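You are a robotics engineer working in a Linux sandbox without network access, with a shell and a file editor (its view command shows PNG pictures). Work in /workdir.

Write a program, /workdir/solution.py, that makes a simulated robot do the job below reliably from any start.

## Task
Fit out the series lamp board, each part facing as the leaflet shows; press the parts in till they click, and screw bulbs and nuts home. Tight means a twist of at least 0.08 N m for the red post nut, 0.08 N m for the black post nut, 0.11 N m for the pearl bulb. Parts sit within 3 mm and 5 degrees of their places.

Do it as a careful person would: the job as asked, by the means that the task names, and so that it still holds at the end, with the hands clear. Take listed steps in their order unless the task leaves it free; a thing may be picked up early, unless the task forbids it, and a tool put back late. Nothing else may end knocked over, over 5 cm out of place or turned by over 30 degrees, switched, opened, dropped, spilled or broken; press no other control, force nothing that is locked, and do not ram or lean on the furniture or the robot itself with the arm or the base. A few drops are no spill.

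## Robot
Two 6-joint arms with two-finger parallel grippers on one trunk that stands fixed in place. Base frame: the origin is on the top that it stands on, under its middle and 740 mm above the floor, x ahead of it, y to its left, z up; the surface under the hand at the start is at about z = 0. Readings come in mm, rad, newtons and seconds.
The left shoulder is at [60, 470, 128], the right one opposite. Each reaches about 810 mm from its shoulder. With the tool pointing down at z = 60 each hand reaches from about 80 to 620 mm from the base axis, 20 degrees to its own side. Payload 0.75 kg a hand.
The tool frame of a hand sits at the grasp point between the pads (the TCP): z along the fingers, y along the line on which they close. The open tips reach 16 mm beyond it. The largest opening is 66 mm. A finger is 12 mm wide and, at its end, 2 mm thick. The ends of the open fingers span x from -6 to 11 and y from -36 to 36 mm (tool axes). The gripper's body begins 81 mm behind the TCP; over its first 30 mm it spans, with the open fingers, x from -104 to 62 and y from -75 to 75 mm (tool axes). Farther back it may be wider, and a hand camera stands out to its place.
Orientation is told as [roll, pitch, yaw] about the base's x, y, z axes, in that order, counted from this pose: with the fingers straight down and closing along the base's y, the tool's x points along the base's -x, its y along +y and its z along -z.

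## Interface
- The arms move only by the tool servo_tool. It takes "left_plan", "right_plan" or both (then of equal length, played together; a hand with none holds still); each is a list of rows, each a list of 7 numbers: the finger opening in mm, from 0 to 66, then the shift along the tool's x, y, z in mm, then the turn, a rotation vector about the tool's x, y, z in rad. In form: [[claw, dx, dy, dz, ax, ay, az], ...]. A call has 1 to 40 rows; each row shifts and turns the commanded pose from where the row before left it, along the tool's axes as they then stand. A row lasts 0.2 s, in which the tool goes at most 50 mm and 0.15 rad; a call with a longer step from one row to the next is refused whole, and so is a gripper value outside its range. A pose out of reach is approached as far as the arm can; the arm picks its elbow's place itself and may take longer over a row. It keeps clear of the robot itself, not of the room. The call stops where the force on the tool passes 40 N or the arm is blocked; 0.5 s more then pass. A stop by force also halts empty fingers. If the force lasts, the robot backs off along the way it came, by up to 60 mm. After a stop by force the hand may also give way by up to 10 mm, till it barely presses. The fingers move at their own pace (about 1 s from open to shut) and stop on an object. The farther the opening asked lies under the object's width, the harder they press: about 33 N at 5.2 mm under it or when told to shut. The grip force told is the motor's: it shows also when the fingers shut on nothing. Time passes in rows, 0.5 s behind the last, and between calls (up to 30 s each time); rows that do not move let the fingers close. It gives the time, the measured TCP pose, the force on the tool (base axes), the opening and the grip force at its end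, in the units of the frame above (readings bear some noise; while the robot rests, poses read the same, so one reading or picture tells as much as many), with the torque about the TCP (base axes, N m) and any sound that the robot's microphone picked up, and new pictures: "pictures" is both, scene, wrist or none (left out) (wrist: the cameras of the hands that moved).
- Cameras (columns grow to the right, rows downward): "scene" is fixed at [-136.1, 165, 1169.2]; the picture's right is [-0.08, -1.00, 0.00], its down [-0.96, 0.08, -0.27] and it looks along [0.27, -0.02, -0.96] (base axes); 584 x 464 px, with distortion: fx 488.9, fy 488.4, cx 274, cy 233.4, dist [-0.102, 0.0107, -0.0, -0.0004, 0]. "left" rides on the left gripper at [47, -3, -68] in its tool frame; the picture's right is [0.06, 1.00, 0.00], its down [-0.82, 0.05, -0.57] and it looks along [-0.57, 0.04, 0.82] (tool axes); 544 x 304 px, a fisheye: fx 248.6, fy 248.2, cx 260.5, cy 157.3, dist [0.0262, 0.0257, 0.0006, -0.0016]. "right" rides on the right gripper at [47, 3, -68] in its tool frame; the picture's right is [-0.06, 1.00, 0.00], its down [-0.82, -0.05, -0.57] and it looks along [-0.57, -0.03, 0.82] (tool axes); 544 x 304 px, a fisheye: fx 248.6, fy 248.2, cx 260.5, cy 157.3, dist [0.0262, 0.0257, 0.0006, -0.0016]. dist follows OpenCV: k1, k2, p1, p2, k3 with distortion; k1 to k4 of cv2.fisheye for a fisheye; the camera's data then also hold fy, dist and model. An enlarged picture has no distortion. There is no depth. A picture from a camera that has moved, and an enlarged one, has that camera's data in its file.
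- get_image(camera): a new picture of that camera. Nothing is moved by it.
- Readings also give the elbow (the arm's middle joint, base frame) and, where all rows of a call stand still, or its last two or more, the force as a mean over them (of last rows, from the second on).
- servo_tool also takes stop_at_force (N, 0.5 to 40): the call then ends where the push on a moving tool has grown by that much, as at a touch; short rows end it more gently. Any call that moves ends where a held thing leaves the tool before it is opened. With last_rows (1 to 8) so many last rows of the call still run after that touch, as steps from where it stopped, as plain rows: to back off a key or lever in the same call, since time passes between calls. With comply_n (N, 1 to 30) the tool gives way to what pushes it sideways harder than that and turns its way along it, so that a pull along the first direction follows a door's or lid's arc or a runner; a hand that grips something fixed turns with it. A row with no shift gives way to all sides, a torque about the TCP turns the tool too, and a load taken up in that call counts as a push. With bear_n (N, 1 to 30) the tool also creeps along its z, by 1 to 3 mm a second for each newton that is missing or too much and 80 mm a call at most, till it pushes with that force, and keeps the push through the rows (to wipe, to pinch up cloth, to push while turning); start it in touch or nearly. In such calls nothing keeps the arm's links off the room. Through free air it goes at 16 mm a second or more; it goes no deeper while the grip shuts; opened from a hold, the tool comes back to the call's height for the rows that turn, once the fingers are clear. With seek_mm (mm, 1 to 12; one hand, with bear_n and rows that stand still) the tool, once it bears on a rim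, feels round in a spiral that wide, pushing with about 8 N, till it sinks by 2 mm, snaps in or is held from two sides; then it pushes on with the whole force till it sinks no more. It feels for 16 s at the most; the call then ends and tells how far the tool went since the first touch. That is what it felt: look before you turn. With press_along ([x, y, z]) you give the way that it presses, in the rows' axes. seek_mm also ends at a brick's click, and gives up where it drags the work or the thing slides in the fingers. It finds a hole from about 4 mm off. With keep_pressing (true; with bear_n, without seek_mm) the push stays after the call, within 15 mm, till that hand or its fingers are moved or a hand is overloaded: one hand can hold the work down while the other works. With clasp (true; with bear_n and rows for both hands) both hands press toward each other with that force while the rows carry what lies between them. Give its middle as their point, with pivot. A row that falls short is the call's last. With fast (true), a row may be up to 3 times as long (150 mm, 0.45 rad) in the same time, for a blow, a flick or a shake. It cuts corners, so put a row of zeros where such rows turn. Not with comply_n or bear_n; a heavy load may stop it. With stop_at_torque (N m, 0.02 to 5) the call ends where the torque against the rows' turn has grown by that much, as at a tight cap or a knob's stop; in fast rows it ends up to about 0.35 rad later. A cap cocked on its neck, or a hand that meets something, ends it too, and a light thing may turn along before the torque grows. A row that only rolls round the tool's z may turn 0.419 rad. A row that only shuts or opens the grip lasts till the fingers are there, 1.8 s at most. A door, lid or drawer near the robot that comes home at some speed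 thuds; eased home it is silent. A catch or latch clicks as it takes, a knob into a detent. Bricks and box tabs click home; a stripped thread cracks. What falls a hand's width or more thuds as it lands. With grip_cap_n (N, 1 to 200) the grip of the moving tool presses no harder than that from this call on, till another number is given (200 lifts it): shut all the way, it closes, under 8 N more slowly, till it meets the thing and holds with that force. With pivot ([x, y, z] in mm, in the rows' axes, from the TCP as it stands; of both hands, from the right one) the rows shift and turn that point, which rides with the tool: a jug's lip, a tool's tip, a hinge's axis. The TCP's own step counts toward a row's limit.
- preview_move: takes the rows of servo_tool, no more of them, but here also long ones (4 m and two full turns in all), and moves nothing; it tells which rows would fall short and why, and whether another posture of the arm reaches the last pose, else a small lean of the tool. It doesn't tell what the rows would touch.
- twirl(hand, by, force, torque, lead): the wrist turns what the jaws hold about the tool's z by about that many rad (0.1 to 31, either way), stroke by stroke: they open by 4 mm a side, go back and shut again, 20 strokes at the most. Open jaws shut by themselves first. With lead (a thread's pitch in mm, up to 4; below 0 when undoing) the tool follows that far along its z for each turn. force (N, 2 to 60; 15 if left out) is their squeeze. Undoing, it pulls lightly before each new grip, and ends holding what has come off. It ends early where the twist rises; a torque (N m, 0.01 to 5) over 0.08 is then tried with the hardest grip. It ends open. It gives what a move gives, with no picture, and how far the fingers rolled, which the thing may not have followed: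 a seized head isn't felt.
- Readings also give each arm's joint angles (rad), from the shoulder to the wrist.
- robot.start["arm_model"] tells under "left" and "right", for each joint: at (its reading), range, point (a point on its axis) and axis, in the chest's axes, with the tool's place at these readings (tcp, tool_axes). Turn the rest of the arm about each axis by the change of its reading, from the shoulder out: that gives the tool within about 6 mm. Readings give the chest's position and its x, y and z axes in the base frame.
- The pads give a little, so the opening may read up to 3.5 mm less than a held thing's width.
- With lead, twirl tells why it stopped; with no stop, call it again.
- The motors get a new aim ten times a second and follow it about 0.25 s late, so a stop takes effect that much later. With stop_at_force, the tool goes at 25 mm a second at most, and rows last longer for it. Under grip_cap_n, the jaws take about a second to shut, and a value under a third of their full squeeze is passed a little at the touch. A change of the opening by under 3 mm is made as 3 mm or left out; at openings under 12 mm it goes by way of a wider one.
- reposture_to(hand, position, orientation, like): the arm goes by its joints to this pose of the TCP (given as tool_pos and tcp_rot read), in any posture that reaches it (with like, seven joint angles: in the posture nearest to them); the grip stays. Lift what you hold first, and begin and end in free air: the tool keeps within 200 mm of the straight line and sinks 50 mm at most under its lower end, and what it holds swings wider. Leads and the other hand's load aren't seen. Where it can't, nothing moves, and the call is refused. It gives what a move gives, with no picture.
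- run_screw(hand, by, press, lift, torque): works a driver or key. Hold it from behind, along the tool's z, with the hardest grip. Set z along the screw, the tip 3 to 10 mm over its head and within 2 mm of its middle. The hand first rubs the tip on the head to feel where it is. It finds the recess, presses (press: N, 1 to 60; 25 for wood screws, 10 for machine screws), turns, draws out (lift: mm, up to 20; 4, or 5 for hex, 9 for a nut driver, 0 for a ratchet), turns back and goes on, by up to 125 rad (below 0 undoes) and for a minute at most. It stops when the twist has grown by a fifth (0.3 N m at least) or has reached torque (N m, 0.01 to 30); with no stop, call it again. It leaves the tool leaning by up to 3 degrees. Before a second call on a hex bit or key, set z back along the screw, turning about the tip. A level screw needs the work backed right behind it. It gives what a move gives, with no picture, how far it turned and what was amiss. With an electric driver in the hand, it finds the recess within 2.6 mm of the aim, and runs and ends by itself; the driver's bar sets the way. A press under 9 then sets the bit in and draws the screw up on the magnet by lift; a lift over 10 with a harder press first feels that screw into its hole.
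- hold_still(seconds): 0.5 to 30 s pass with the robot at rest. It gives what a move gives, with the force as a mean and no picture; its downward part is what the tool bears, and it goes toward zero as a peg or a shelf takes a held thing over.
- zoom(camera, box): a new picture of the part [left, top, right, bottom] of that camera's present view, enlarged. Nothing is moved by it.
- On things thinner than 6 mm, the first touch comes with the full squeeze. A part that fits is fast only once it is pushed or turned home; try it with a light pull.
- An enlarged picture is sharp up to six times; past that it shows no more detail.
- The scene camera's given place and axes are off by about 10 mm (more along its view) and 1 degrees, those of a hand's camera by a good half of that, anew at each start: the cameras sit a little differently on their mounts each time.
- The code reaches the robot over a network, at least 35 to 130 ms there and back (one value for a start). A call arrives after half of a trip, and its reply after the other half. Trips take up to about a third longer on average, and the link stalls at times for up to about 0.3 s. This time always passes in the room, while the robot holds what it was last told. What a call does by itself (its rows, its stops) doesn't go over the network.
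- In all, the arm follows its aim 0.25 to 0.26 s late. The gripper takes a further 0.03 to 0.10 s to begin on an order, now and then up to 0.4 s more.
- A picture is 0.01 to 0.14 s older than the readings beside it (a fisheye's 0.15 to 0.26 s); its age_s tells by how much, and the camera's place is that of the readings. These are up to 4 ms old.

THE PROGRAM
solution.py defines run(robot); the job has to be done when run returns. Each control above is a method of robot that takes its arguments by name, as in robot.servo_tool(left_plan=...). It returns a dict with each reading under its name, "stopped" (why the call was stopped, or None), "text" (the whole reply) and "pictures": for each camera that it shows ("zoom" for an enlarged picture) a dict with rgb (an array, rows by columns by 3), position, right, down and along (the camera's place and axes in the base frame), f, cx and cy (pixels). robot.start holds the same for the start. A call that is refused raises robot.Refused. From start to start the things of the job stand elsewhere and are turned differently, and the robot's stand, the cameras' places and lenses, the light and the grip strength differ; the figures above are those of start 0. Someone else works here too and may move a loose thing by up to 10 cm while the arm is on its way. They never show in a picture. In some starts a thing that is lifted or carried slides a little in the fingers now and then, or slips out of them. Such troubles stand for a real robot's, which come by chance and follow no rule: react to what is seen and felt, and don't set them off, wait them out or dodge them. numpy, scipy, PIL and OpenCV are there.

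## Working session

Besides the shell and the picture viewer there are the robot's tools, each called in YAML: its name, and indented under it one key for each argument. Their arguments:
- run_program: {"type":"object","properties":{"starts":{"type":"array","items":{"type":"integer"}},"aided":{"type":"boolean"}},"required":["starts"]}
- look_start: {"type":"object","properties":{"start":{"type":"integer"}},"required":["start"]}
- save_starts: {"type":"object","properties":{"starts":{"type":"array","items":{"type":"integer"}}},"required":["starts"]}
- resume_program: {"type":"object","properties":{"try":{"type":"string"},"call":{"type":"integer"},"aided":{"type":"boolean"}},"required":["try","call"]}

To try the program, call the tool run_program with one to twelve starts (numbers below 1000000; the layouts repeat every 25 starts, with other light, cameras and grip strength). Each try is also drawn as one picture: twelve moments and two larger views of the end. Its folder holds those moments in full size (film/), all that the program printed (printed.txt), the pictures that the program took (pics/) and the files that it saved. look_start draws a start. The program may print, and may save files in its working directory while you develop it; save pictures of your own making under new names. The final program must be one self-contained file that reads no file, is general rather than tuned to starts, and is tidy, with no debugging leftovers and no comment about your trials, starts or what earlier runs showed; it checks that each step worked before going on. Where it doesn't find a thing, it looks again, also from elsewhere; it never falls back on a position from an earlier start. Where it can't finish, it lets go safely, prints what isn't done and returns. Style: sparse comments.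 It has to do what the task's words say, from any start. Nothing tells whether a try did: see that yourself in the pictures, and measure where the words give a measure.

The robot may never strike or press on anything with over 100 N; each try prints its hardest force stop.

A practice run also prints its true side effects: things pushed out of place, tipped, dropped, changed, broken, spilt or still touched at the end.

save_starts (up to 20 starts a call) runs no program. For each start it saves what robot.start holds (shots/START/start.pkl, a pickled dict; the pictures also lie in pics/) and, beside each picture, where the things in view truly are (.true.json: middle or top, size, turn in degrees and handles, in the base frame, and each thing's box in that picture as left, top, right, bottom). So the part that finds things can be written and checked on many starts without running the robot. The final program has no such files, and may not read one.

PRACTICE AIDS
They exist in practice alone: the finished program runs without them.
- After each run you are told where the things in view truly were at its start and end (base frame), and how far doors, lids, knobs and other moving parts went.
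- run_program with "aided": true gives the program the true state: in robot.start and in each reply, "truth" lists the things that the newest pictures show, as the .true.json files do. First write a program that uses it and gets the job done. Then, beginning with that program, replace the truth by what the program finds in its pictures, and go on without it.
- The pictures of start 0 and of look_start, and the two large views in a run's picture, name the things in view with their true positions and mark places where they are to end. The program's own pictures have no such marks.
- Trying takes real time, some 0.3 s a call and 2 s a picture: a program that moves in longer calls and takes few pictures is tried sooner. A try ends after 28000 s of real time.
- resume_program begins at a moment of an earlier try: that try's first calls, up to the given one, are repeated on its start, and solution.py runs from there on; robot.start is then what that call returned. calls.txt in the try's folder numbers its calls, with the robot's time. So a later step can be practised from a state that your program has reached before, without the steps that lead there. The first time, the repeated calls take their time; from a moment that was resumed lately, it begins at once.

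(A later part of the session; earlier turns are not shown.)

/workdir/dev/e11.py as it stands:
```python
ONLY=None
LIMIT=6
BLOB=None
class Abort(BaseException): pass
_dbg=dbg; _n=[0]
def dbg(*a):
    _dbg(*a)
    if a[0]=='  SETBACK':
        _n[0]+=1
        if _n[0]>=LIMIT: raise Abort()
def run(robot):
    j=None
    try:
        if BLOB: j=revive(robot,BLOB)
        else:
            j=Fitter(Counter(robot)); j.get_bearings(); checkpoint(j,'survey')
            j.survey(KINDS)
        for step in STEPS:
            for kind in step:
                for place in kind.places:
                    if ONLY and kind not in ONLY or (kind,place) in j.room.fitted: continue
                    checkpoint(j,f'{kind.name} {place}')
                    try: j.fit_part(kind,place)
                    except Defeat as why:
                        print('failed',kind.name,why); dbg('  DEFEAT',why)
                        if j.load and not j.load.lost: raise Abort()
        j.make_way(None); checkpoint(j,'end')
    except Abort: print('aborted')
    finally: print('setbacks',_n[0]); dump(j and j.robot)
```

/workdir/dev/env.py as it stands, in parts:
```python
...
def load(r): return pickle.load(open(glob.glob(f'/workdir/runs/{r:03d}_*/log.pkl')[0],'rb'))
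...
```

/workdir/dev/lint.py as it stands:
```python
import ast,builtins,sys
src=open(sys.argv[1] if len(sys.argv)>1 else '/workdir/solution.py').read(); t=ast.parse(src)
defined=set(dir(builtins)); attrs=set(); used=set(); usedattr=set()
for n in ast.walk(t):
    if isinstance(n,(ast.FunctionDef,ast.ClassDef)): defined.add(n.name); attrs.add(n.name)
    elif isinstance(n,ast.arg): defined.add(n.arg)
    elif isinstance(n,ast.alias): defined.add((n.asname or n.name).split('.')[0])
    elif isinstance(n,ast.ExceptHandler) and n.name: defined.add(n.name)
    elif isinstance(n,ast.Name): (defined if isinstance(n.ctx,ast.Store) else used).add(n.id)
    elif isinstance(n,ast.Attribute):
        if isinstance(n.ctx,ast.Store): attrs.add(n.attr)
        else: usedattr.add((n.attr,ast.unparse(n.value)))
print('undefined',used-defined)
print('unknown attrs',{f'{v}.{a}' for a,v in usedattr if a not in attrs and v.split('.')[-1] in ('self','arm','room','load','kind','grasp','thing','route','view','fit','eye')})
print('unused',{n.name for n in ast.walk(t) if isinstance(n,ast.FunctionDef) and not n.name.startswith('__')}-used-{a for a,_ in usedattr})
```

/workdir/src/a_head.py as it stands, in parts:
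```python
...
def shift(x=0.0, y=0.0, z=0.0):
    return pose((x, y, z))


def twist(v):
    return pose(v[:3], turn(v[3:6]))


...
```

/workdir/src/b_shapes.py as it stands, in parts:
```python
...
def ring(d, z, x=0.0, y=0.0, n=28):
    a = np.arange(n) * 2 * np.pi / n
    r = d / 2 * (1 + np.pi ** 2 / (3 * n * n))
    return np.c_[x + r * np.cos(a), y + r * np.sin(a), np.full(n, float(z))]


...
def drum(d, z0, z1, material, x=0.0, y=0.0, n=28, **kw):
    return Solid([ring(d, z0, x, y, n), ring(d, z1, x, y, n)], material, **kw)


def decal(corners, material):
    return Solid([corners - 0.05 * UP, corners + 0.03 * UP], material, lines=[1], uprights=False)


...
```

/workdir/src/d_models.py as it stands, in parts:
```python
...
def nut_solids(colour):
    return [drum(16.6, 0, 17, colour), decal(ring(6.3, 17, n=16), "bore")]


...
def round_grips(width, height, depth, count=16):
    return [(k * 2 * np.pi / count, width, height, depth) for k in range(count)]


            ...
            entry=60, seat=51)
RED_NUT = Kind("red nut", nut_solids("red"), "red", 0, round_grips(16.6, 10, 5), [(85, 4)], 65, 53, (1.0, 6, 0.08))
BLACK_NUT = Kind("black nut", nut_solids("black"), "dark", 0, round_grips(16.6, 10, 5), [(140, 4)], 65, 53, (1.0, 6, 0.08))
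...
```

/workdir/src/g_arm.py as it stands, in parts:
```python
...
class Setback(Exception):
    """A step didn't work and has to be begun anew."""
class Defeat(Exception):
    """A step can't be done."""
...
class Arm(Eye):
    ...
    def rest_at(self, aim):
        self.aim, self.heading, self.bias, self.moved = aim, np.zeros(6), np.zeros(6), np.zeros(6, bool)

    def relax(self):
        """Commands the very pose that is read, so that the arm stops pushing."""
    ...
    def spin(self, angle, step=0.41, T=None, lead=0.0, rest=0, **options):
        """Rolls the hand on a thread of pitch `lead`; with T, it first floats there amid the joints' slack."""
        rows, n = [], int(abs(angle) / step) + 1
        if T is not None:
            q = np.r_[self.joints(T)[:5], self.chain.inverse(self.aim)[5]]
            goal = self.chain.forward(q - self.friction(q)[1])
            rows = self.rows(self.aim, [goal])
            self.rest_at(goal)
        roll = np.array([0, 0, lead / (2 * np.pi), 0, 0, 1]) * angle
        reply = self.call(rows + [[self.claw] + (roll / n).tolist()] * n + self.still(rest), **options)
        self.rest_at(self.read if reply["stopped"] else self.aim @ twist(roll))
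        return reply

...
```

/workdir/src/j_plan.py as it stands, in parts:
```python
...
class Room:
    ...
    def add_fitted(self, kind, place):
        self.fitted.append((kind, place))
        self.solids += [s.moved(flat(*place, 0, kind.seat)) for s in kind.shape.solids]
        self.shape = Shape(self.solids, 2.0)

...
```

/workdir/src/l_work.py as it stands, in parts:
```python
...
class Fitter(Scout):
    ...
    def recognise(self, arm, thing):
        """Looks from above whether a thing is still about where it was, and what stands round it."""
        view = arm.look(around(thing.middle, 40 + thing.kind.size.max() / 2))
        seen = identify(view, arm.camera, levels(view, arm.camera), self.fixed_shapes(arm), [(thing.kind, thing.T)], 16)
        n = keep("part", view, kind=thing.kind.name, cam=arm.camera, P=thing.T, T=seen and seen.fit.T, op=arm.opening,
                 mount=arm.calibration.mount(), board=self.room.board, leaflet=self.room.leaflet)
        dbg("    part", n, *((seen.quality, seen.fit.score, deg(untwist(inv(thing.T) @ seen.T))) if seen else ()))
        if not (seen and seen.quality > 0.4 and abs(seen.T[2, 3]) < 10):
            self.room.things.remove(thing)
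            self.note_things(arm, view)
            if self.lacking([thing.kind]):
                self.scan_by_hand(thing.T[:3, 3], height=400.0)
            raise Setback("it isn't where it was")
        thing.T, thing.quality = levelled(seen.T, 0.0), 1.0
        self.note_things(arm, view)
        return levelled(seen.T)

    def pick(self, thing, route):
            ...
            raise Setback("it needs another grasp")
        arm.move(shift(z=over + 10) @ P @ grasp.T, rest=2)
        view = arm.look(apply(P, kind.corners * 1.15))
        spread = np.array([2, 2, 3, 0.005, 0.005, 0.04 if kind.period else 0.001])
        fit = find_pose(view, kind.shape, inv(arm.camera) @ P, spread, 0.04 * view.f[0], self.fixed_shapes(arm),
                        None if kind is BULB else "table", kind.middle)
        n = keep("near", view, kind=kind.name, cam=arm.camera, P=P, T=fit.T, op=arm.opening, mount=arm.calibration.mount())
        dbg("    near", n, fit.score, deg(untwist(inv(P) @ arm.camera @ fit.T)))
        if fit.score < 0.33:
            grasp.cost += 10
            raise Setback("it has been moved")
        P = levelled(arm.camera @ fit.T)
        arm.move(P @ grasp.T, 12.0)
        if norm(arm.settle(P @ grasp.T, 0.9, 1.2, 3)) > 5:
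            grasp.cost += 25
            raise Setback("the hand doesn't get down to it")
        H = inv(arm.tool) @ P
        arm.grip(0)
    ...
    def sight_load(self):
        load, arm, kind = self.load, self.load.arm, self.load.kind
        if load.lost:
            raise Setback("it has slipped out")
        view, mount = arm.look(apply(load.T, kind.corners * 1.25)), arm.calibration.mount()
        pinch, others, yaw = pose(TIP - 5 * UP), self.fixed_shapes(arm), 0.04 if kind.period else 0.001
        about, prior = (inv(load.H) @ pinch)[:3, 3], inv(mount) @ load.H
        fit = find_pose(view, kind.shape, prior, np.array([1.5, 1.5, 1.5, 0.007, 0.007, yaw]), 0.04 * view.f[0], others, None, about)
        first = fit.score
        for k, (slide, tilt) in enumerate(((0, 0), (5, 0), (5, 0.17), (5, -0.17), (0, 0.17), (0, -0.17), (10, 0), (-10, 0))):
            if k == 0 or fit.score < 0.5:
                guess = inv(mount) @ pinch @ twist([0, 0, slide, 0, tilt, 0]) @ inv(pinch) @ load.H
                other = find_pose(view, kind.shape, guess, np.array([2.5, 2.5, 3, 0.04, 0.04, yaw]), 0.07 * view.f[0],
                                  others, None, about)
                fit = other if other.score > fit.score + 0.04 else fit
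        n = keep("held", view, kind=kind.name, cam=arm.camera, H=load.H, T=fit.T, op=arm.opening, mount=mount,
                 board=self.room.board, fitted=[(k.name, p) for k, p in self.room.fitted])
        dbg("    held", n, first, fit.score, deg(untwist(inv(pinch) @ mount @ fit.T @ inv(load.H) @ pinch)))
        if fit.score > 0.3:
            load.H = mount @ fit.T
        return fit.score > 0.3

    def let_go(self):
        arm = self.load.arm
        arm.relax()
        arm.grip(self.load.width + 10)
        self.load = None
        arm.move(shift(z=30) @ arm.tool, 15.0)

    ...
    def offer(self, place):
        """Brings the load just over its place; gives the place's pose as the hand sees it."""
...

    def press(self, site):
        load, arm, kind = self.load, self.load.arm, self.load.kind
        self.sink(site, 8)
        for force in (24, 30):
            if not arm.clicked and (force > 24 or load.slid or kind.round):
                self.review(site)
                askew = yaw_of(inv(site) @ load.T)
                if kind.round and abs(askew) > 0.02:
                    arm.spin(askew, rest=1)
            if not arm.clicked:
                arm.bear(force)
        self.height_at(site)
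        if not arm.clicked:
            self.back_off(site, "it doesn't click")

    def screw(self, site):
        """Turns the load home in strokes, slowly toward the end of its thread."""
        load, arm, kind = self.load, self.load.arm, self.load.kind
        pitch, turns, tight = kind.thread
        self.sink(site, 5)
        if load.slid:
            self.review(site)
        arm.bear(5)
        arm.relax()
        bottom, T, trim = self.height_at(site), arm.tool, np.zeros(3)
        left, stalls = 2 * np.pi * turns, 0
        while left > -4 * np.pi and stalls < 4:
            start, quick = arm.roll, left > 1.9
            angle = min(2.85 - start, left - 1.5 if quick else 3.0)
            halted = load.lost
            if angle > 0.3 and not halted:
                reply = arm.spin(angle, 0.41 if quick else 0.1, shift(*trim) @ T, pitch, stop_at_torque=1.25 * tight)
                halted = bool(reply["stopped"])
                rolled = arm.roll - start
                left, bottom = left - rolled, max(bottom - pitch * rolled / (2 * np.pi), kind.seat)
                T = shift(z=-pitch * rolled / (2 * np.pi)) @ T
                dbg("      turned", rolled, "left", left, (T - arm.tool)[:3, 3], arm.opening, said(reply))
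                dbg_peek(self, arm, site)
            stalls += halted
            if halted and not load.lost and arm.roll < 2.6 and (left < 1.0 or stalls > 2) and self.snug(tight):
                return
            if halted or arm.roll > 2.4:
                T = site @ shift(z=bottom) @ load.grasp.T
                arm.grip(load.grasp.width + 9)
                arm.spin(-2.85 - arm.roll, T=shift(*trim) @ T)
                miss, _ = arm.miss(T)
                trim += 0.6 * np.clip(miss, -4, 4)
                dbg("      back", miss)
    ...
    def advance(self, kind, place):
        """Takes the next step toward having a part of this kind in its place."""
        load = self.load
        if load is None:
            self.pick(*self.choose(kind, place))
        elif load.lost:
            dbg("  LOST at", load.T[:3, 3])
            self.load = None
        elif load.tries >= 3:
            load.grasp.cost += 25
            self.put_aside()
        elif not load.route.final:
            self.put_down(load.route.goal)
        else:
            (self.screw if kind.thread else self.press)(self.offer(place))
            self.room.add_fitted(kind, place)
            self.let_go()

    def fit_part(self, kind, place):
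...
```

```bash
cd /workdir && cat src/b_shapes.py src/c_view.py src/e_kin.py src/f_calib.py; ls runs; cat dev/env.py dev/held.py
```

```text
# ---------------------------------------------------------------- shapes

COLOURS = {
    "table": (118, 118, 110), "wood": (128, 84, 56), "pit": (75, 48, 32), "white": (222, 218, 210),
    "cream": (225, 215, 180), "red": (205, 50, 35), "black": (42, 42, 42), "teal": (68, 136, 142),
    "brass": (170, 130, 35), "steel": (150, 150, 150), "bore": (15, 15, 15), "well": (130, 112, 70),
    "beech": (165, 130, 70), "finger": (35, 34, 33), "shade": (45, 70, 72),
}
MATERIAL = {name: i for i, name in enumerate(COLOURS)}
PALETTE = np.array(list(COLOURS.values()), float)


def rect(w, l, z, x=0.0, y=0.0):
    return np.array([[x + a * w / 2, y + b * l / 2, z] for a, b in ((1, 1), (-1, 1), (-1, -1), (1, -1))], float)


def ring(d, z, x=0.0, y=0.0, n=28):
    a = np.arange(n) * 2 * np.pi / n
    r = d / 2 * (1 + np.pi ** 2 / (3 * n * n))
    return np.c_[x + r * np.cos(a), y + r * np.sin(a), np.full(n, float(z))]


class Solid:
    """A convex body lofted through rings of corners, lowest first; `lines` names the rings that show as edges."""

    def __init__(self, rings, material, lines=None, uprights=True, walls=None):
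        V = self.rings = np.array(rings, float)
        self.material, self.uprights, self.walls = material, uprights, walls
        self.lines = range(len(V)) if lines is None else lines
        nxt = np.roll(V, -1, 1)
        sides = unit(np.cross(nxt[1:] - V[:-1], V[1:] - nxt[:-1]))
        caps = unit(np.cross(V[[0, -1]], nxt[[0, -1]]).sum(1)) * [[-1], [1]]
        self.normals = np.r_[sides.reshape(-1, 3), caps]
        self.offsets = (self.normals * np.r_[V[:-1].reshape(-1, 3), V[[0, -1], 0]]).sum(1)
        self.materials = np.array([MATERIAL[walls or material]] * (len(self.normals) - 1) + [MATERIAL[material]])
        self.centre = V.reshape(-1, 3).mean(0)
        self.radius = np.linalg.norm(V - self.centre, axis=2).max() + 0.01
        n = V.shape[1]
        faces = np.r_[np.tile(caps[0], (1, n, 1)), sides, np.tile(caps[1], (1, n, 1))]
        edges = [np.c_[V[k], nxt[k], faces[k], faces[k + 1]] for k in self.lines]
        if uprights:
            edges += [np.c_[V[k], V[k + 1], np.roll(sides[k], 1, 0), sides[k]] for k in range(len(V) - 1)]
        self.edges = np.concatenate(edges) if edges else np.zeros((0, 12))

    def moved(self, T):
        return Solid(apply(T, self.rings), self.material, self.lines, self.uprights, self.walls)


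def box(w, l, z0, z1, material, x=0.0, y=0.0, **kw):
    return Solid([rect(w, l, z0, x, y), rect(w, l, z1, x, y)], material, **kw)


def cushion(w, l, z0, z1, radius, material):
    """A box with rounded edges."""
    arc = np.linspace(0, np.pi / 2, 6)
    a = (np.arange(4)[:, None] * np.pi / 2 + arc).ravel()
    core, out = np.repeat(rect(w - 2 * radius, l - 2 * radius, 0), len(arc), 0), np.c_[np.cos(a), np.sin(a), 0 * a]
    lower = [(radius * np.cos(t), z0 + radius * (1 - np.sin(t))) for t in arc[-2::-1]]
    upper = [(radius * np.cos(t), z1 - radius * (1 - np.sin(t))) for t in arc[:-1]]
    return Solid([core + r * out + z * UP for r, z in lower + upper], material)


def drum(d, z0, z1, material, x=0.0, y=0.0, n=28, **kw):
    return Solid([ring(d, z0, x, y, n), ring(d, z1, x, y, n)], material, **kw)


def decal(corners, material):
    return Solid([corners - 0.05 * UP, corners + 0.03 * UP], material, lines=[1], uprights=False)


class Shape:
    """Convex solids with points strung along their edges."""

    def __init__(self, solids, spacing=1.0):
        self.solids = solids
        self.edges = np.concatenate([s.edges for s in solids])
        length = np.linalg.norm(self.edges[:, 3:6] - self.edges[:, :3], axis=1)
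        count = np.where(length > 0.3, np.maximum(np.round(length / spacing), 1), 0).astype(int)
        self.edge = np.repeat(np.arange(len(count)), count)
        self.part = np.concatenate([(np.arange(c) + 0.5) / c for c in count if c])[:, None]
        e = self.edges[self.edge]
        self.points = e[:, :3] + self.part * (e[:, 3:6] - e[:, :3])
        self.tangents = unit(e[:, 3:6] - e[:, :3])
        self.faces = e[:, 6:9], e[:, 9:12]
        self.smooth = (e[:, 6:9] * e[:, 9:12]).sum(1) > 0.93

    def cast(self, origin, rays):
        """Depth, material and normal where each ray first meets the shape."""
        depth = np.full(len(rays), np.inf)
        material = np.full(len(rays), -1)
        normal = np.zeros((len(rays), 3))
        for s in self.solids:
            c = s.centre - origin
            near = np.flatnonzero(c @ c - np.maximum(rays @ c, 0) ** 2 < s.radius ** 2)
            if not len(near):
                continue
            slope = rays[near] @ s.normals.T
            t = (s.offsets - s.normals @ origin) / np.where(np.abs(slope) < 1e-9, 1e-9, slope)
            enter = np.where(slope <= -1e-9, t, -np.inf)
            face = enter.argmax(1)
            t0 = enter[np.arange(len(near)), face]
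            hit = (t0 < np.where(slope > -1e-9, t, np.inf).min(1)) & (t0 > 0) & (t0 < depth[near])
            k = near[hit]
            depth[k], material[k], normal[k] = t0[hit], s.materials[face[hit]], s.normals[face[hit]]
        return depth, material, normal


# ---------------------------------------------------------------- pictures and edge fitting

NUDGE = np.array([0.05] * 3 + [0.001] * 3)


class View:
    """A picture with its lens; points are given in the camera's own axes."""

    def __init__(self, pic):
        self.rgb = np.ascontiguousarray(pic["rgb"])
        self.image = cv2.GaussianBlur(self.rgb.astype(np.float32), (0, 0), 0.7)
        self.size = np.array(self.rgb.shape[1::-1])
        self.f = np.array([pic["f"], pic.get("fy", pic["f"])], float)
        self.c = np.array([pic["cx"], pic["cy"]], float)
        self.dist = np.array(pic.get("dist", np.zeros(5)), float)
        self.fisheye = pic.get("model") == "fisheye"
        u, _, vt = np.linalg.svd(np.array([pic["right"], pic["down"], pic["along"]], float).T)
        self.told = pose(pic["position"], u @ vt)
        self.layers = {}

    def project(self, P):
        k = self.dist
        if self.fisheye:
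            r = np.maximum(np.hypot(P[..., 0], P[..., 1]), 1e-9)
            a = np.arctan2(r, P[..., 2])
            b = a * a
            return P[..., :2] * (a * (1 + b * (k[0] + b * (k[1] + b * (k[2] + b * k[3])))) / r)[..., None] * self.f + self.c
        xy = P[..., :2] / np.maximum(P[..., 2:], 1e-3)
        if k.any():
            x, y = xy[..., 0], xy[..., 1]
            b = np.minimum(x * x + y * y, 1.5)
            g = 1 + b * (k[0] + b * (k[1] + b * k[4]))
            xy = np.stack([x * g + 2 * k[2] * x * y + k[3] * (b + 2 * x * x),
                           y * g + k[2] * (b + 2 * y * y) + 2 * k[3] * x * y], -1)
        return xy * self.f + self.c

    def rays(self, uv):
        K = np.array([[self.f[0], 0, self.c[0]], [0, self.f[1], self.c[1]], [0, 0, 1]])
        uv = np.asarray(uv, float).reshape(-1, 1, 2)
        if self.fisheye:
            xy = cv2.fisheye.undistortPoints(uv, K, self.dist[:4])
        else:
            xy = cv2.undistortPoints(uv, K, self.dist)
        return unit(np.c_[xy[:, 0], np.ones(len(uv))])

    def inside(self, uv, margin=3):
        return ((uv > margin) & (uv < self.size - 1 - margin)).all(-1)

    def sample(self, uv):
        uv = uv.astype(np.float32)
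        return cv2.remap(self.image, uv[..., 0], uv[..., 1], cv2.INTER_LINEAR, borderMode=cv2.BORDER_REPLICATE)

    def slopes(self, grain):
        """The change of colour along columns and rows, in a picture `grain` times as coarse."""
        if grain not in self.layers:
            small = cv2.resize(self.image, None, fx=1 / grain, fy=1 / grain, interpolation=cv2.INTER_AREA)
            small = cv2.GaussianBlur(small, (0, 0), 0.8)
            gain = np.sqrt(140 / (small.mean(2, keepdims=True) + 20))
            layer = np.concatenate(np.gradient(small, axis=(1, 0)), 2) * gain
            layer[[0, -1]] = layer[:, [0, -1]] = 0
            self.layers[grain] = layer
        return self.layers[grain]


class Outline:
    """The edge points of a shape that a view should show, with the change of colour across each.

    With no `ground` given, what lies behind the shape may be lighter or darker than it.
    """

    def __init__(self, view, shape, T, others=(), ground="table", limit=900):
        eye = inv(T)[:3, 3]
        sight = shape.points - eye
        a, b = ((sight * n).sum(1) < 0 for n in shape.faces)
        P = apply(T, shape.points)
        k = np.flatnonzero(np.where(shape.smooth, a != b, a | b) & (P[:, 2] > 10) & view.inside(view.project(P)))
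        if len(k) > 2 * limit:
            k = k[np.linspace(0, len(k) - 1, 2 * limit).astype(int)]
        span = np.linalg.norm(sight[k], axis=1)
        across = np.cross(sight[k] / span[:, None], shape.tangents[k])
        step = unit(across) * np.maximum(0.2, 1.2 * span / view.f[0])[:, None]
        rays = unit(np.r_[sight[k] + step, sight[k] - step])
        depth, material, normal = shape.cast(eye, rays)
        own = np.isfinite(depth)
        hidden = np.zeros(len(rays), bool)
        for other, To in others:
            rel = inv(To) @ T
            d, m, _ = other.cast(apply(rel, eye), rays @ rel[:3, :3].T)
            front = d < depth
            hidden |= d < np.tile(span, 2) - 1.0
            depth[front], material[front], own[front] = d[front], m[front], False
        either = (material < 0).reshape(2, -1).any(0) & (ground is None)
        material[material < 0] = MATERIAL[ground or "table"]
        depth = np.minimum(depth, 1e5).reshape(2, -1)
        material, normal = material.reshape(2, -1), normal.reshape(2, -1, 3)
        slack = 1.0 + 4 * np.linalg.norm(step, axis=1)
        seen = (depth.max(0) > span - slack) & (depth.min(0) > span - 3 * slack) & own.reshape(2, -1).any(0)
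        seen &= ~hidden.reshape(2, -1).any(0) & (np.linalg.norm(across, axis=1) > 0.3)
        crease = (normal[0] * normal[1]).sum(1) < 0.85
        seen &= (material[0] != material[1]) | crease | (np.abs(depth[0] - depth[1]) > 2 * slack)
        self.index = k[seen]
        self.points, self.step = shape.points[self.index], step[seen]
        self.tangents = shape.tangents[self.index]
        change = (PALETTE[material[0]] - PALETTE[material[1]])[seen]
        self.contrast = np.where(either[seen], 0.0, np.linalg.norm(change, axis=1))
        self.change = np.where(self.contrast[:, None] > 45, unit(change), 3 ** -0.5)
        self.trust = np.where((self.contrast > 45) | either[seen], 1.0, 0.35)

    def __len__(self):
        return len(self.index)

    def place(self, view, T):
        self.uv = view.project(apply(T, self.points))
        along = unit(view.project(apply(T, self.points + 0.1 * self.tangents)) - self.uv)
        normal = along[:, ::-1] * [1, -1]
        side = ((view.project(apply(T, self.points + self.step)) - self.uv) * normal).sum(1)
        self.normal = normal * np.where(side < 0, -1, 1)[:, None]
        return along

    def search(self, view, T, reach):
        """Looks across each edge point for the few likeliest edges within `reach` pixels."""
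        along = self.place(view, T)
        s = np.arange(-int(reach) - 2, int(reach) + 3, dtype=float)
        line = self.uv[:, None] + s[:, None] * self.normal[:, None]
        profile = sum(view.sample(line + t * along[:, None]) for t in (-1.5, 0, 1.5)) / 3
        level = (profile[:, 2:] + profile[:, :-2]).mean(2, keepdims=True) / 2
        grad = (profile[:, 2:] - profile[:, :-2]) / 2 * np.sqrt(140 / (level + 20))
        size = np.linalg.norm(grad, axis=2)
        agree = (grad * self.change[:, None]).sum(2)
        power = np.where(self.contrast[:, None] > 45, np.maximum(agree, 0.1 * size), size)
        power *= view.inside(line[:, 1:-1], 1)
        lo, mid, hi = power[:, :-2], power[:, 1:-1], power[:, 2:]
        peaks = np.where((mid > lo) & (mid >= hi), mid, 0)
        best = np.argsort(-peaks, 1)[:, :4]
        lo, mid, hi, peaks = (np.take_along_axis(v, best, 1) for v in (lo, mid, hi, peaks))
        self.offset = s[2:-2][best] + np.clip(0.5 * (lo - hi) / np.minimum(lo - 2 * mid + hi, -1e-6), -0.5, 0.5)
        knee = 4 + self.contrast[:, None] / 16
        self.strength = peaks ** 2 / (peaks ** 2 + knee ** 2)

    def misfit(self, moved, blur):
        """Soft match of the points, shifted by `moved` pixels: the offsets still to go and their weights."""
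        r = self.offset - moved[:, None]
        w = self.strength * np.exp(-0.5 * (r / blur) ** 2)
        total = w.sum(1)
        return (w * r).sum(1) / np.maximum(total, 1e-9), self.trust * total / (total + 0.25)

    def moved(self, view, T):
        return ((view.project(apply(T, self.points)) - self.uv) * self.normal).sum(1)

    def support(self, view, T, blur=1.2):
        r = self.offset - self.moved(view, T)[:, None]
        return (self.strength * np.exp(-0.5 * (r / blur) ** 2)).max(1)


class Fit:
    def __init__(self, T, score=0.0, count=0, info=None):
        self.T, self.score, self.count = T, score, count
        self.info = np.zeros((6, 6)) if info is None else info


def fit_pose(view, shape, T, spread, reach, prior=None, others=(), ground="table", about=(0, 0, 0)):
    """Draws a shape's pose in the camera's axes onto the edges of the picture.

    `spread` tells how far it may lie from `prior` along and about the shape's own axes, through the point `about`.
    """
    C = pose(about)
    Ci = inv(C)
    prior = T if prior is None else prior
    stiff = np.diag(1 / np.square(spread))
    reach, last = max(reach, 3.0), False
    while True:
        line = Outline(view, shape, T, others, ground)
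        if len(line) < 12:
            return Fit(T)
        line.search(view, T, reach)
        J = np.stack([line.moved(view, T @ C @ twist(d) @ Ci) for d in np.diag(NUDGE)], 1) / NUDGE
        away = untwist(Ci @ inv(prior) @ T @ C)
        x = np.zeros(6)
        for blur in np.geomspace(reach / 2, max(reach / 6, 0.8), 8):
            r, w = line.misfit(J @ x, blur)
            # Neighbouring points share their errors, so they count as fewer.
            w = w / (max(blur, 1.0) ** 2 * max(1.0, len(line) / 150))
            info = (J.T * w) @ J
            x = x + np.linalg.solve(info + stiff, J.T @ (w * r) - stiff @ (away + x))
        T = T @ C @ twist(x) @ Ci
        if last:
            score = (line.support(view, T) * line.trust).sum() / line.trust.sum()
            return Fit(T, float(score), len(line), info)
        last = reach <= 3.0
        reach = max(3.0, reach * 0.5)


def likely_shifts(view, line, T, reach, count=3):
    """The shifts of an outline over the picture, up to `reach` pixels, at which it lies best on edges."""
    grain = max(1, int(round(reach / 12)))
    slopes = view.slopes(grain)
    line.place(view, T)
    k = np.unique(np.linspace(0, len(line) - 1, 160).astype(int))
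    steps = np.arange(-int(reach / grain) - 1, int(reach / grain) + 2)
    u, v = np.round((line.uv[k] + 0.5) / grain - 0.5).astype(int).T
    u = np.clip(u[:, None, None] + steps[None, None, :], 0, slopes.shape[1] - 1)
    v = np.clip(v[:, None, None] + steps[None, :, None], 0, slopes.shape[0] - 1)
    weights = (line.normal[k, :, None] * line.change[k, None, :]).reshape(-1, 6).astype(np.float32)
    power = np.einsum("kvuc,kc->kvu", slopes[v, u], weights)
    power = np.where(line.contrast[k, None, None] > 45, np.maximum(power, 0), power) ** 2
    total = np.tensordot(line.trust[k], power / (power + (4 + line.contrast[k, None, None] / 16) ** 2), 1)
    total /= line.trust[k].sum()
    v, u = np.nonzero((total == ndimage.maximum_filter(total, 3)) & (total >= 0.6 * total.max()))
    best = np.argsort(-total[v, u])[:count]
    return [(total[v[i], u[i]], steps[[u[i], v[i]]] * float(grain)) for i in best], grain


def shifted(view, line, T, pixels, spread, about):
    """The least unlikely change of the pose T that moves its outline by so many pixels."""
    C = pose(about)
    points = line.points[::max(1, len(line) // 40)]
    uv = view.project(apply(T, points))
    J = np.stack([(view.project(apply(T @ C @ twist(d) @ inv(C), points)) - uv).ravel() for d in np.diag(NUDGE)], 1)
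    J = J / NUDGE * spread
    loose = len(points) * (1 + 0.05 * norm(pixels)) ** 2
    x = np.linalg.solve(J.T @ J + loose * np.eye(6), J.T @ np.tile(pixels, len(points)))
    return T @ C @ twist(x * spread) @ inv(C)


def find_pose(view, shape, T, spread, reach, others=(), ground="table", about=(0, 0, 0), count=3):
    """Like fit_pose, from a guess that may be `reach` pixels off."""
    line = Outline(view, shape, T, others, ground, 200)
    if len(line) < 12:
        return Fit(T)
    shifts, grain = likely_shifts(view, line, T, reach, count)
    best = Fit(T)
    for _, pixels in shifts:
        start = shifted(view, line, T, pixels, spread, about)
        fit = fit_pose(view, shape, start, spread, max(4.0 * grain, 0.3 * reach), T, others, ground, about)
        if fit.score > best.score:
            best = fit
        if best.score > 0.68:
            break
    return best


# ---------------------------------------------------------------- arm geometry

UPPER_ARM, FOREARM, HAND = np.array([60.0, 0.0, 300.0]), 300.0, 200.0
JOINT_RANGE = np.array([[-3.054, 3.054], [-1.815, 1.221], [0.035, 3.106], [-3.054, 3.054], [-1.832, 2.199], [-3.054, 3.054]])


class Chain:
    """The nominal kinematics of one arm."""

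    def __init__(self, side):
        self.sign = 1.0 if side == "right" else -1.0
        self.shoulder = np.array([60.0, -470.0 * self.sign, 128.0])

    def frames(self, q):
        s = self.sign
        T, out = pose(self.shoulder), []
        links = ((0, 0, 0), (0, 0, 0), UPPER_ARM, (0, 0, FOREARM), (0, 0, 0), (0, 0, 0))
        for link, axis, a in zip(links, ((0, 0, s), (0, 1, 0), (0, 1, 0), (0, 0, s), (0, 1, 0), (0, 0, s)), q):
            T = T @ pose(link, turn(np.array(axis) * a))
            out.append(T)
        return out + [T @ shift(z=HAND)]

    def forward(self, q):
        return self.frames(q)[-1]

    def inverse(self, T):
        """Joint angles with the elbow up; for a pose out of reach the arm is stretched toward it."""
        w = T[:3, 3] - HAND * T[:3, 2] - self.shoulder
        a, b = norm(UPPER_ARM), FOREARM
        d = np.clip(norm(w), 30, a + b - 1e-3)
        heading, lean = np.arctan2(w[1], w[0]), np.arctan2(np.hypot(w[0], w[1]), w[2])
        q2 = lean - np.arccos((a * a + d * d - b * b) / (2 * a * d)) - np.arctan2(UPPER_ARM[0], UPPER_ARM[2])
        fore = lean + np.arccos((b * b + d * d - a * a) / (2 * b * d))
        M = (turn((0, 0, heading)) @ turn((0, fore, 0))).T @ T[:3, :3]
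        s = self.sign
        return np.array([s * heading, q2, fore - q2, s * np.arctan2(M[1, 2], M[0, 2]),
                         np.arccos(np.clip(M[2, 2], -1, 1)), s * np.arctan2(M[2, 1], -M[2, 0])])


def gravity_torques(frames):
    """Rough torques of the arm's weight about its second to fifth joints (N m)."""
    masses = ((1, (30, 0, 150), 1.0), (2, (0, 0, 150), 0.8), (4, (0, 0, 80), 0.8))
    torques = []
    for j, axis in ((1, 1), (2, 1), (3, 2), (4, 1)):
        lever = sum(m * (apply(frames[k], c) - frames[j][:3, 3]) for k, c, m in masses if k >= min(j, 4))
        torques.append(0.00981 * (lever[0] * frames[j][1, axis] - lever[1] * frames[j][0, axis]))
    return np.array(torques)


class Calibration:
    """Where a hand and its camera truly are for a reading, learnt from sightings of the board and the fingers."""

    # Spreads of the joint offsets, the camera's mount, the arm's base and the sag of four joints.
    PRIOR = np.r_[0.01, 0.03, 0.03, [0.04] * 3, 6, 5, 8, [0.008] * 3, 30, 30, 2, 0.004, 0.004, 0.04, [0.002] * 4]

    def __init__(self, chain, mount):
        self.chain, self.told_mount = chain, mount
        self.x = np.zeros(len(self.PRIOR))
        self.sightings = []

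    def mount(self, x=None):
        x = self.x if x is None else x
        return pose(self.told_mount[:3, 3] + x[6:9], turn(x[9:12]) @ self.told_mount[:3, :3])

    def tool(self, q, x=None):
        x = self.x if x is None else x
        bent = q + x[:6]
        bent[1:5] += x[18:] * gravity_torques(self.chain.frames(q))
        return self.base(x) @ self.chain.forward(bent)

    def base(self, x=None):
        x = self.x if x is None else x
        return pose(self.chain.shoulder) @ twist(x[12:18]) @ pose(-self.chain.shoulder)

    def joints(self, T):
        """The joint angles to be read when the tool truly stands at T."""
        bent = self.chain.inverse(inv(self.base()) @ T)
        q = bent - self.x[:6]
        q[1:5] -= self.x[18:] * gravity_torques(self.chain.frames(q))
        return q

    def add(self, q, frame, fit, about, floor):
        """Notes a fitted thing that stands at `frame` in the room, or in the tool's axes if q is None."""
        C = pose(about)
        seen, known = fit.T @ C, inv(frame @ C)
        cov = np.linalg.inv(fit.info + np.diag([1e-4] * 3 + [1.0] * 3)) + np.diag(np.square(floor))
        white = np.linalg.cholesky(np.linalg.inv(cov)).T

        def error(x):
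            camera = self.mount(x) if q is None else self.tool(q, x) @ self.mount(x)
            return white @ untwist(known @ camera @ seen)

        self.sightings.append([error, None])
        self.solve(len(self.sightings) < 8)

    def solve(self, afresh):
        for _ in range(3 if afresh else 1):
            H, b = np.eye(len(self.x)), -self.x / self.PRIOR
            for s in self.sightings:
                e = s[0](self.x)
                if afresh or s[1] is None:
                    s[1] = np.stack([s[0](self.x + 0.01 * d) - e for d in np.diag(self.PRIOR)], 1) * 100
                w = 1.0 if afresh else min(1.0, 4 / max(norm(e), 1e-6))
                H, b = H + w * s[1].T @ s[1], b - w * s[1].T @ e
            self.x = self.x + self.PRIOR * np.linalg.solve(H, b)


002_start1
003_start0
004_start0
005_start0
006_start3
007_start3
008_start3
009_start3
009_start4
010_start3
011_start3
012_start3
013_start0
013_start17
014_start3
015_start3
016_start3
017_start3
018_start3
019_start3
020_start1
021_start2
022_start2
import glob,pickle,sys,json,time
from scipy.optimize import least_squares
for f in sorted(glob.glob('/workdir/src/[a-y]_*.py')): exec(compile(open(f).read(),f,'exec'))
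exec(open('/workdir/dev/dims.py').read()); exec(open('/workdir/dev/mont.py').read().split("if __name__")[0])
np.set_printoptions(suppress=True,linewidth=160,precision=2)
def load(r): return pickle.load(open(glob.glob(f'/workdir/runs/{r:03d}_*/log.pkl')[0],'rb'))
def dbg(*a): pass
def keep(*a,**k): return 0
def deg(v): return np.asarray(v)*[1,1,1,57.3,57.3,57.3]
exec(open('/workdir/dev/truth.py').read())
BOARD=Shape(board_solids(),2.0)
KD=dict(zip(('switch','pilot','socket','cover','voltmeter','ammeter','knob','fuse','red nut','black nut','bulb','rack'),KINDS)); SHAPES={k:v.shape for k,v in KD.items()}; KN={v:k for k,v in KD.items()}
def runs(r,s=None): return sorted(glob.glob(f'/workdir/runs/{r:03d}_start*'))
def loadpic(f):
    d=json.load(open(f[:-4]+'.json')); d['rgb']=np.array(Image.open(f).convert('RGB')); return d
def dbg_heard(r): pass
exec(open('/workdir/dev/env.py').read())
NK={k.name:k for k in KINDS}
def setup_held(e):
    v=View(e['pic']); k=NK[e['kind']]; S=board_solids()
    for n,p in e['fitted']: S+=[s.moved(flat(*p,0,NK[n].seat)) for s in NK[n].shape.solids]
    o=[(Shape(S,2.0),inv(e['cam'])@e['board']),(Shape(finger_solids(e['op']),0.7),inv(e['mount']))]
    return v,k,o
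if __name__=='__main__' and len(sys.argv)>2:
    L=load(int(sys.argv[1])); ims=[]
    for i in eval(sys.argv[2]):
        e=L[i]; v,k,o=setup_held(e)
        ims.append(cv2.resize(draw(v,k.shape,e['T'],o,s=1),(500,500)))
    mont(ims,'pics/m.png',4)
```

```bash
cd /workdir && python3 - <<'EOF'
import re
def sub(f,a,b,n=1):
    s=open(f).read(); assert s.count(a)>=1,(f,a); open(f,'w').write(s.replace(a,b) if n==0 else s.replace(a,b,n))
sub('src/g_arm.py','''        self.rest_at(self.read if reply["stopped"] else self.aim @ twist(roll))
        return reply''','''        self.rest_at(self.aim @ twist(roll))
        if reply["stopped"]:
            self.relax()
        return reply''')
sub('src/d_models.py','[drum(16.6, 0, 17, colour), decal(ring(6.3, 17, n=16), "bore")]','[drum(16.8, 0, 18, colour), decal(ring(6.4, 18, n=16), "bore")]')
sub('src/d_models.py','round_grips(16.6, 10, 5)','round_grips(16.8, 10, 5)',0)
sub('src/l_work.py','seen.quality > 0.4 and','seen.quality > 0.3 and')
sub('src/l_work.py','if fit.score < 0.33:\n            grasp.cost += 10','if fit.score < 0.3:\n            grasp.cost += 10')
sub('src/l_work.py','''                reply = arm.spin(angle, 0.41 if quick else 0.1, shift(*trim) @ T, pitch, stop_at_torque=1.25 * tight)
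''','''                step, limit = (0.41, 0.25) if quick else (0.1, 1.25 * tight)
                reply = arm.spin(angle, step, shift(*trim) @ T, pitch, stop_at_torque=limit)
''')
sub('src/l_work.py','''            stalls += halted
            if halted and not load.lost and arm.roll''','''            if load.lost:
                break
            stalls += halted
            if halted and arm.roll''')
sub('src/l_work.py','''            halted = load.lost
            if angle > 0.3 and not halted:''','''            halted = False
            if angle > 0.3:''')
sub('src/l_work.py','''        if load.lost:
            raise Setback("it has slipped out")
        self.let_go()
        raise Defeat("it doesn't get tight")''','''        self.room.add_fitted(kind, place)
        self.let_go()
        raise Defeat("it doesn't get tight")''')
sub('src/l_work.py','def screw(self, site):','def screw(self, site, place):')
sub('src/l_work.py','def press(self, site):','def press(self, site, place):')
sub('src/l_work.py','(self.offer(place))','(self.offer(place), place)')
EOF
sed -n '/def screw/,/def snug/p' src/l_work.py; ./mk.sh dev/e11.py; python3 dev/lint.py
```

```text
    def screw(self, site, place):
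        """Turns the load home in strokes, slowly toward the end of its thread."""
        load, arm, kind = self.load, self.load.arm, self.load.kind
        pitch, turns, tight = kind.thread
        self.sink(site, 5)
        if load.slid:
            self.review(site)
        arm.bear(5)
        arm.relax()
        bottom, T, trim = self.height_at(site), arm.tool, np.zeros(3)
        left, stalls = 2 * np.pi * turns, 0
        while left > -4 * np.pi and stalls < 4:
            start, quick = arm.roll, left > 1.9
            angle = min(2.85 - start, left - 1.5 if quick else 3.0)
            halted = False
            if angle > 0.3:
                step, limit = (0.41, 0.25) if quick else (0.1, 1.25 * tight)
                reply = arm.spin(angle, step, shift(*trim) @ T, pitch, stop_at_torque=limit)
                halted = bool(reply["stopped"])
                rolled = arm.roll - start
                left, bottom = left - rolled, max(bottom - pitch * rolled / (2 * np.pi), kind.seat)
                T = shift(z=-pitch * rolled / (2 * np.pi)) @ T
                dbg("      turned", rolled, "left", left, (T - arm.tool)[:3, 3], arm.opening, said(reply))
                dbg_peek(self, arm, site)
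            if load.lost:
                break
            stalls += halted
            if halted and arm.roll < 2.6 and (left < 1.0 or stalls > 2) and self.snug(tight):
                return
            if halted or arm.roll > 2.4:
                T = site @ shift(z=bottom) @ load.grasp.T
                arm.grip(load.grasp.width + 9)
                arm.spin(-2.85 - arm.roll, T=shift(*trim) @ T)
                miss, _ = arm.miss(T)
                trim += 0.6 * np.clip(miss, -4, 4)
                dbg("      back", miss)
                arm.settle(rolled_like(T, arm.tool), 2.0, 2.5, 3, TIP, 0.06)
                dbg_peek(self, arm, site)
                arm.grip(0)
                dbg("      shut", arm.opening, arm.miss(T)[0])
        self.room.add_fitted(kind, place)
        self.let_go()
        raise Defeat("it doesn't get tight")

    def snug(self, tight):
2055 solution.py
undefined set()
unknown attrs {'self.PRIOR'}
unused {'wrap', 'run'}
```

run_program:
  starts: [4,5]

```text
start 4: the program ran to its end; ended at 1560 s after 762 calls; force stops 0; side effects: none; picture: runs/023_start4/film.png
truly, at the start (base frame, mm): series lamp board middle [325.0, -60.0, 38.0], turned -90.0 degrees; switch module middle [474.0, 112.0, 14.0], turned 169.0 degrees; switch module middle [168.0, -4.0, 14.0], turned 164.0 degrees; switch module middle [137.0, 126.0, 14.0], turned -115.0 degrees; pilot lamp module middle [189.0, 279.0, 13.0], turned -131.0 degrees; three-pin module middle [24.0, 301.0, 12.0], turned -105.0 degrees; cover plate middle [453.0, 244.0, 5.0], turned 156.0 degrees; round voltmeter middle [379.0, -581.0, 13.0], turned -46.0 degrees; square ammeter middle [485.0, -144.0, 13.0], turned -83.0 degrees; fuse carrier middle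 [77.0, 95.0, 15.0], turned 104.0 degrees; fuse carrier middle [115.0, 230.0, 15.0], turned 73.0 degrees; pointer knob middle [227.0, -313.0, 9.0], turned 166.0 degrees; red post nut middle [220.0, -528.0, 9.0], turned -61.0 degrees; black post nut middle [282.0, -288.0, 9.0], turned -163.0 degrees; pearl bulb middle [261.0, -399.0, 38.0], turned 53.0 degrees; pearl bulb middle [527.0, -419.0, 38.0], turned -34.0 degrees
truly, at the end (base frame, mm): series lamp board middle [326.0, -59.0, 38.0], turned -91.0 degrees; switch module middle [266.0, 22.0, 51.0], turned -91.0 degrees; switch module middle [267.0, 50.0, 51.0], turned -91.0 degrees; switch module middle [267.0, 78.0, 51.0], turned -92.0 degrees; pilot lamp module middle [265.0, -6.0, 50.0], turned -91.0 degrees; three-pin module middle [264.0, -45.0, 49.0], turned -91.0 degrees; cover plate middle [265.0, 11.0, 53.0], turned -91.0 degrees; round voltmeter middle [387.0, -128.0, 49.0], turned -91.0 degrees; square ammeter middle [385.0, -198.0, 49.0], turned -91.0 degrees; fuse carrier middle [331.0, 1.0, 66.0], turned 89.0 degrees; fuse carrier middle [333.0, 76.0, 66.0], turned 89.0 degrees; pointer knob middle [329.0, -79.0, 57.0], turned -93.0 degrees; red post nut middle [328.0, -144.0, 62.0], turned 91.0 degrees; black post nut middle [326.0, -199.0, 62.0], turned 158.0 degrees; pearl bulb middle [390.0, 10.0, 94.0], turned -12.0 degrees; pearl bulb middle [392.0, 80.0, 94.0], turned -105.0 degrees
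failed bulb it is nowhere to be seen
setbacks 1
real 1622 in calls 1546

start 5: the program ran to its end; ended at 1049 s after 635 calls; force stops 0; side effects: none; picture: runs/023_start5/film.png
truly, at the start (base frame, mm): series lamp board middle [313.0, -53.0, 38.0], turned -95.0 degrees; switch module middle [109.0, 131.0, 14.0], turned -129.0 degrees; switch module middle [220.0, 187.0, 14.0], turned -80.0 degrees; switch module middle [481.0, 89.0, 14.0], turned 117.0 degrees; pilot lamp module middle [136.0, 343.0, 13.0], turned -68.0 degrees; three-pin module middle [533.0, 283.0, 12.0], turned -124.0 degrees; cover plate middle [402.0, 268.0, 5.0], turned -86.0 degrees; round voltmeter middle [471.0, -315.0, 13.0], turned 11.0 degrees; square ammeter middle [298.0, -363.0, 13.0], turned -31.0 degrees; fuse carrier middle [228.0, 231.0, 15.0], turned 8.0 degrees; fuse carrier middle [129.0, -1.0, 15.0], turned -83.0 degrees; pointer knob middle [92.0, -258.0, 9.0], turned 145.0 degrees; red post nut middle [59.0, -318.0, 9.0], turned 108.0 degrees; black post nut middle [293.0, -294.0, 9.0], turned -70.0 degrees; pearl bulb middle [477.0, -211.0, 38.0], turned -142.0 degrees; pearl bulb middle [293.0, -457.0, 38.0], turned 15.0 degrees
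truly, at the end (base frame, mm): series lamp board middle [314.0, -53.0, 38.0], turned -96.0 degrees; switch module middle [264.0, 60.0, 51.0], turned -96.0 degrees; switch module middle [267.0, 88.0, 51.0], turned -96.0 degrees; switch module middle [261.0, 32.0, 51.0], turned -96.0 degrees; pilot lamp module middle [258.0, 4.0, 50.0], turned -96.0 degrees; three-pin module middle [254.0, -34.0, 49.0], turned -96.0 degrees; cover plate middle [259.0, 21.0, 53.0], turned -96.0 degrees; round voltmeter middle [370.0, -127.0, 49.0], turned -96.0 degrees; square ammeter middle [362.0, -197.0, 49.0], turned -96.0 degrees; fuse carrier middle [324.0, 6.0, 66.0], turned 84.0 degrees; fuse carrier middle [332.0, 81.0, 66.0], turned -96.0 degrees; pointer knob middle [316.0, -73.0, 57.0], turned -97.0 degrees; red post nut middle [309.0, -138.0, 62.0], turned 70.0 degrees; black post nut middle [303.0, -192.0, 62.0], turned -59.0 degrees; pearl bulb middle [377.0, -59.0, 94.0], turned 65.0 degrees; pearl bulb middle [384.0, 10.0, 94.0], turned -72.0 degrees
setbacks 2
real 1280 in calls 1237
```

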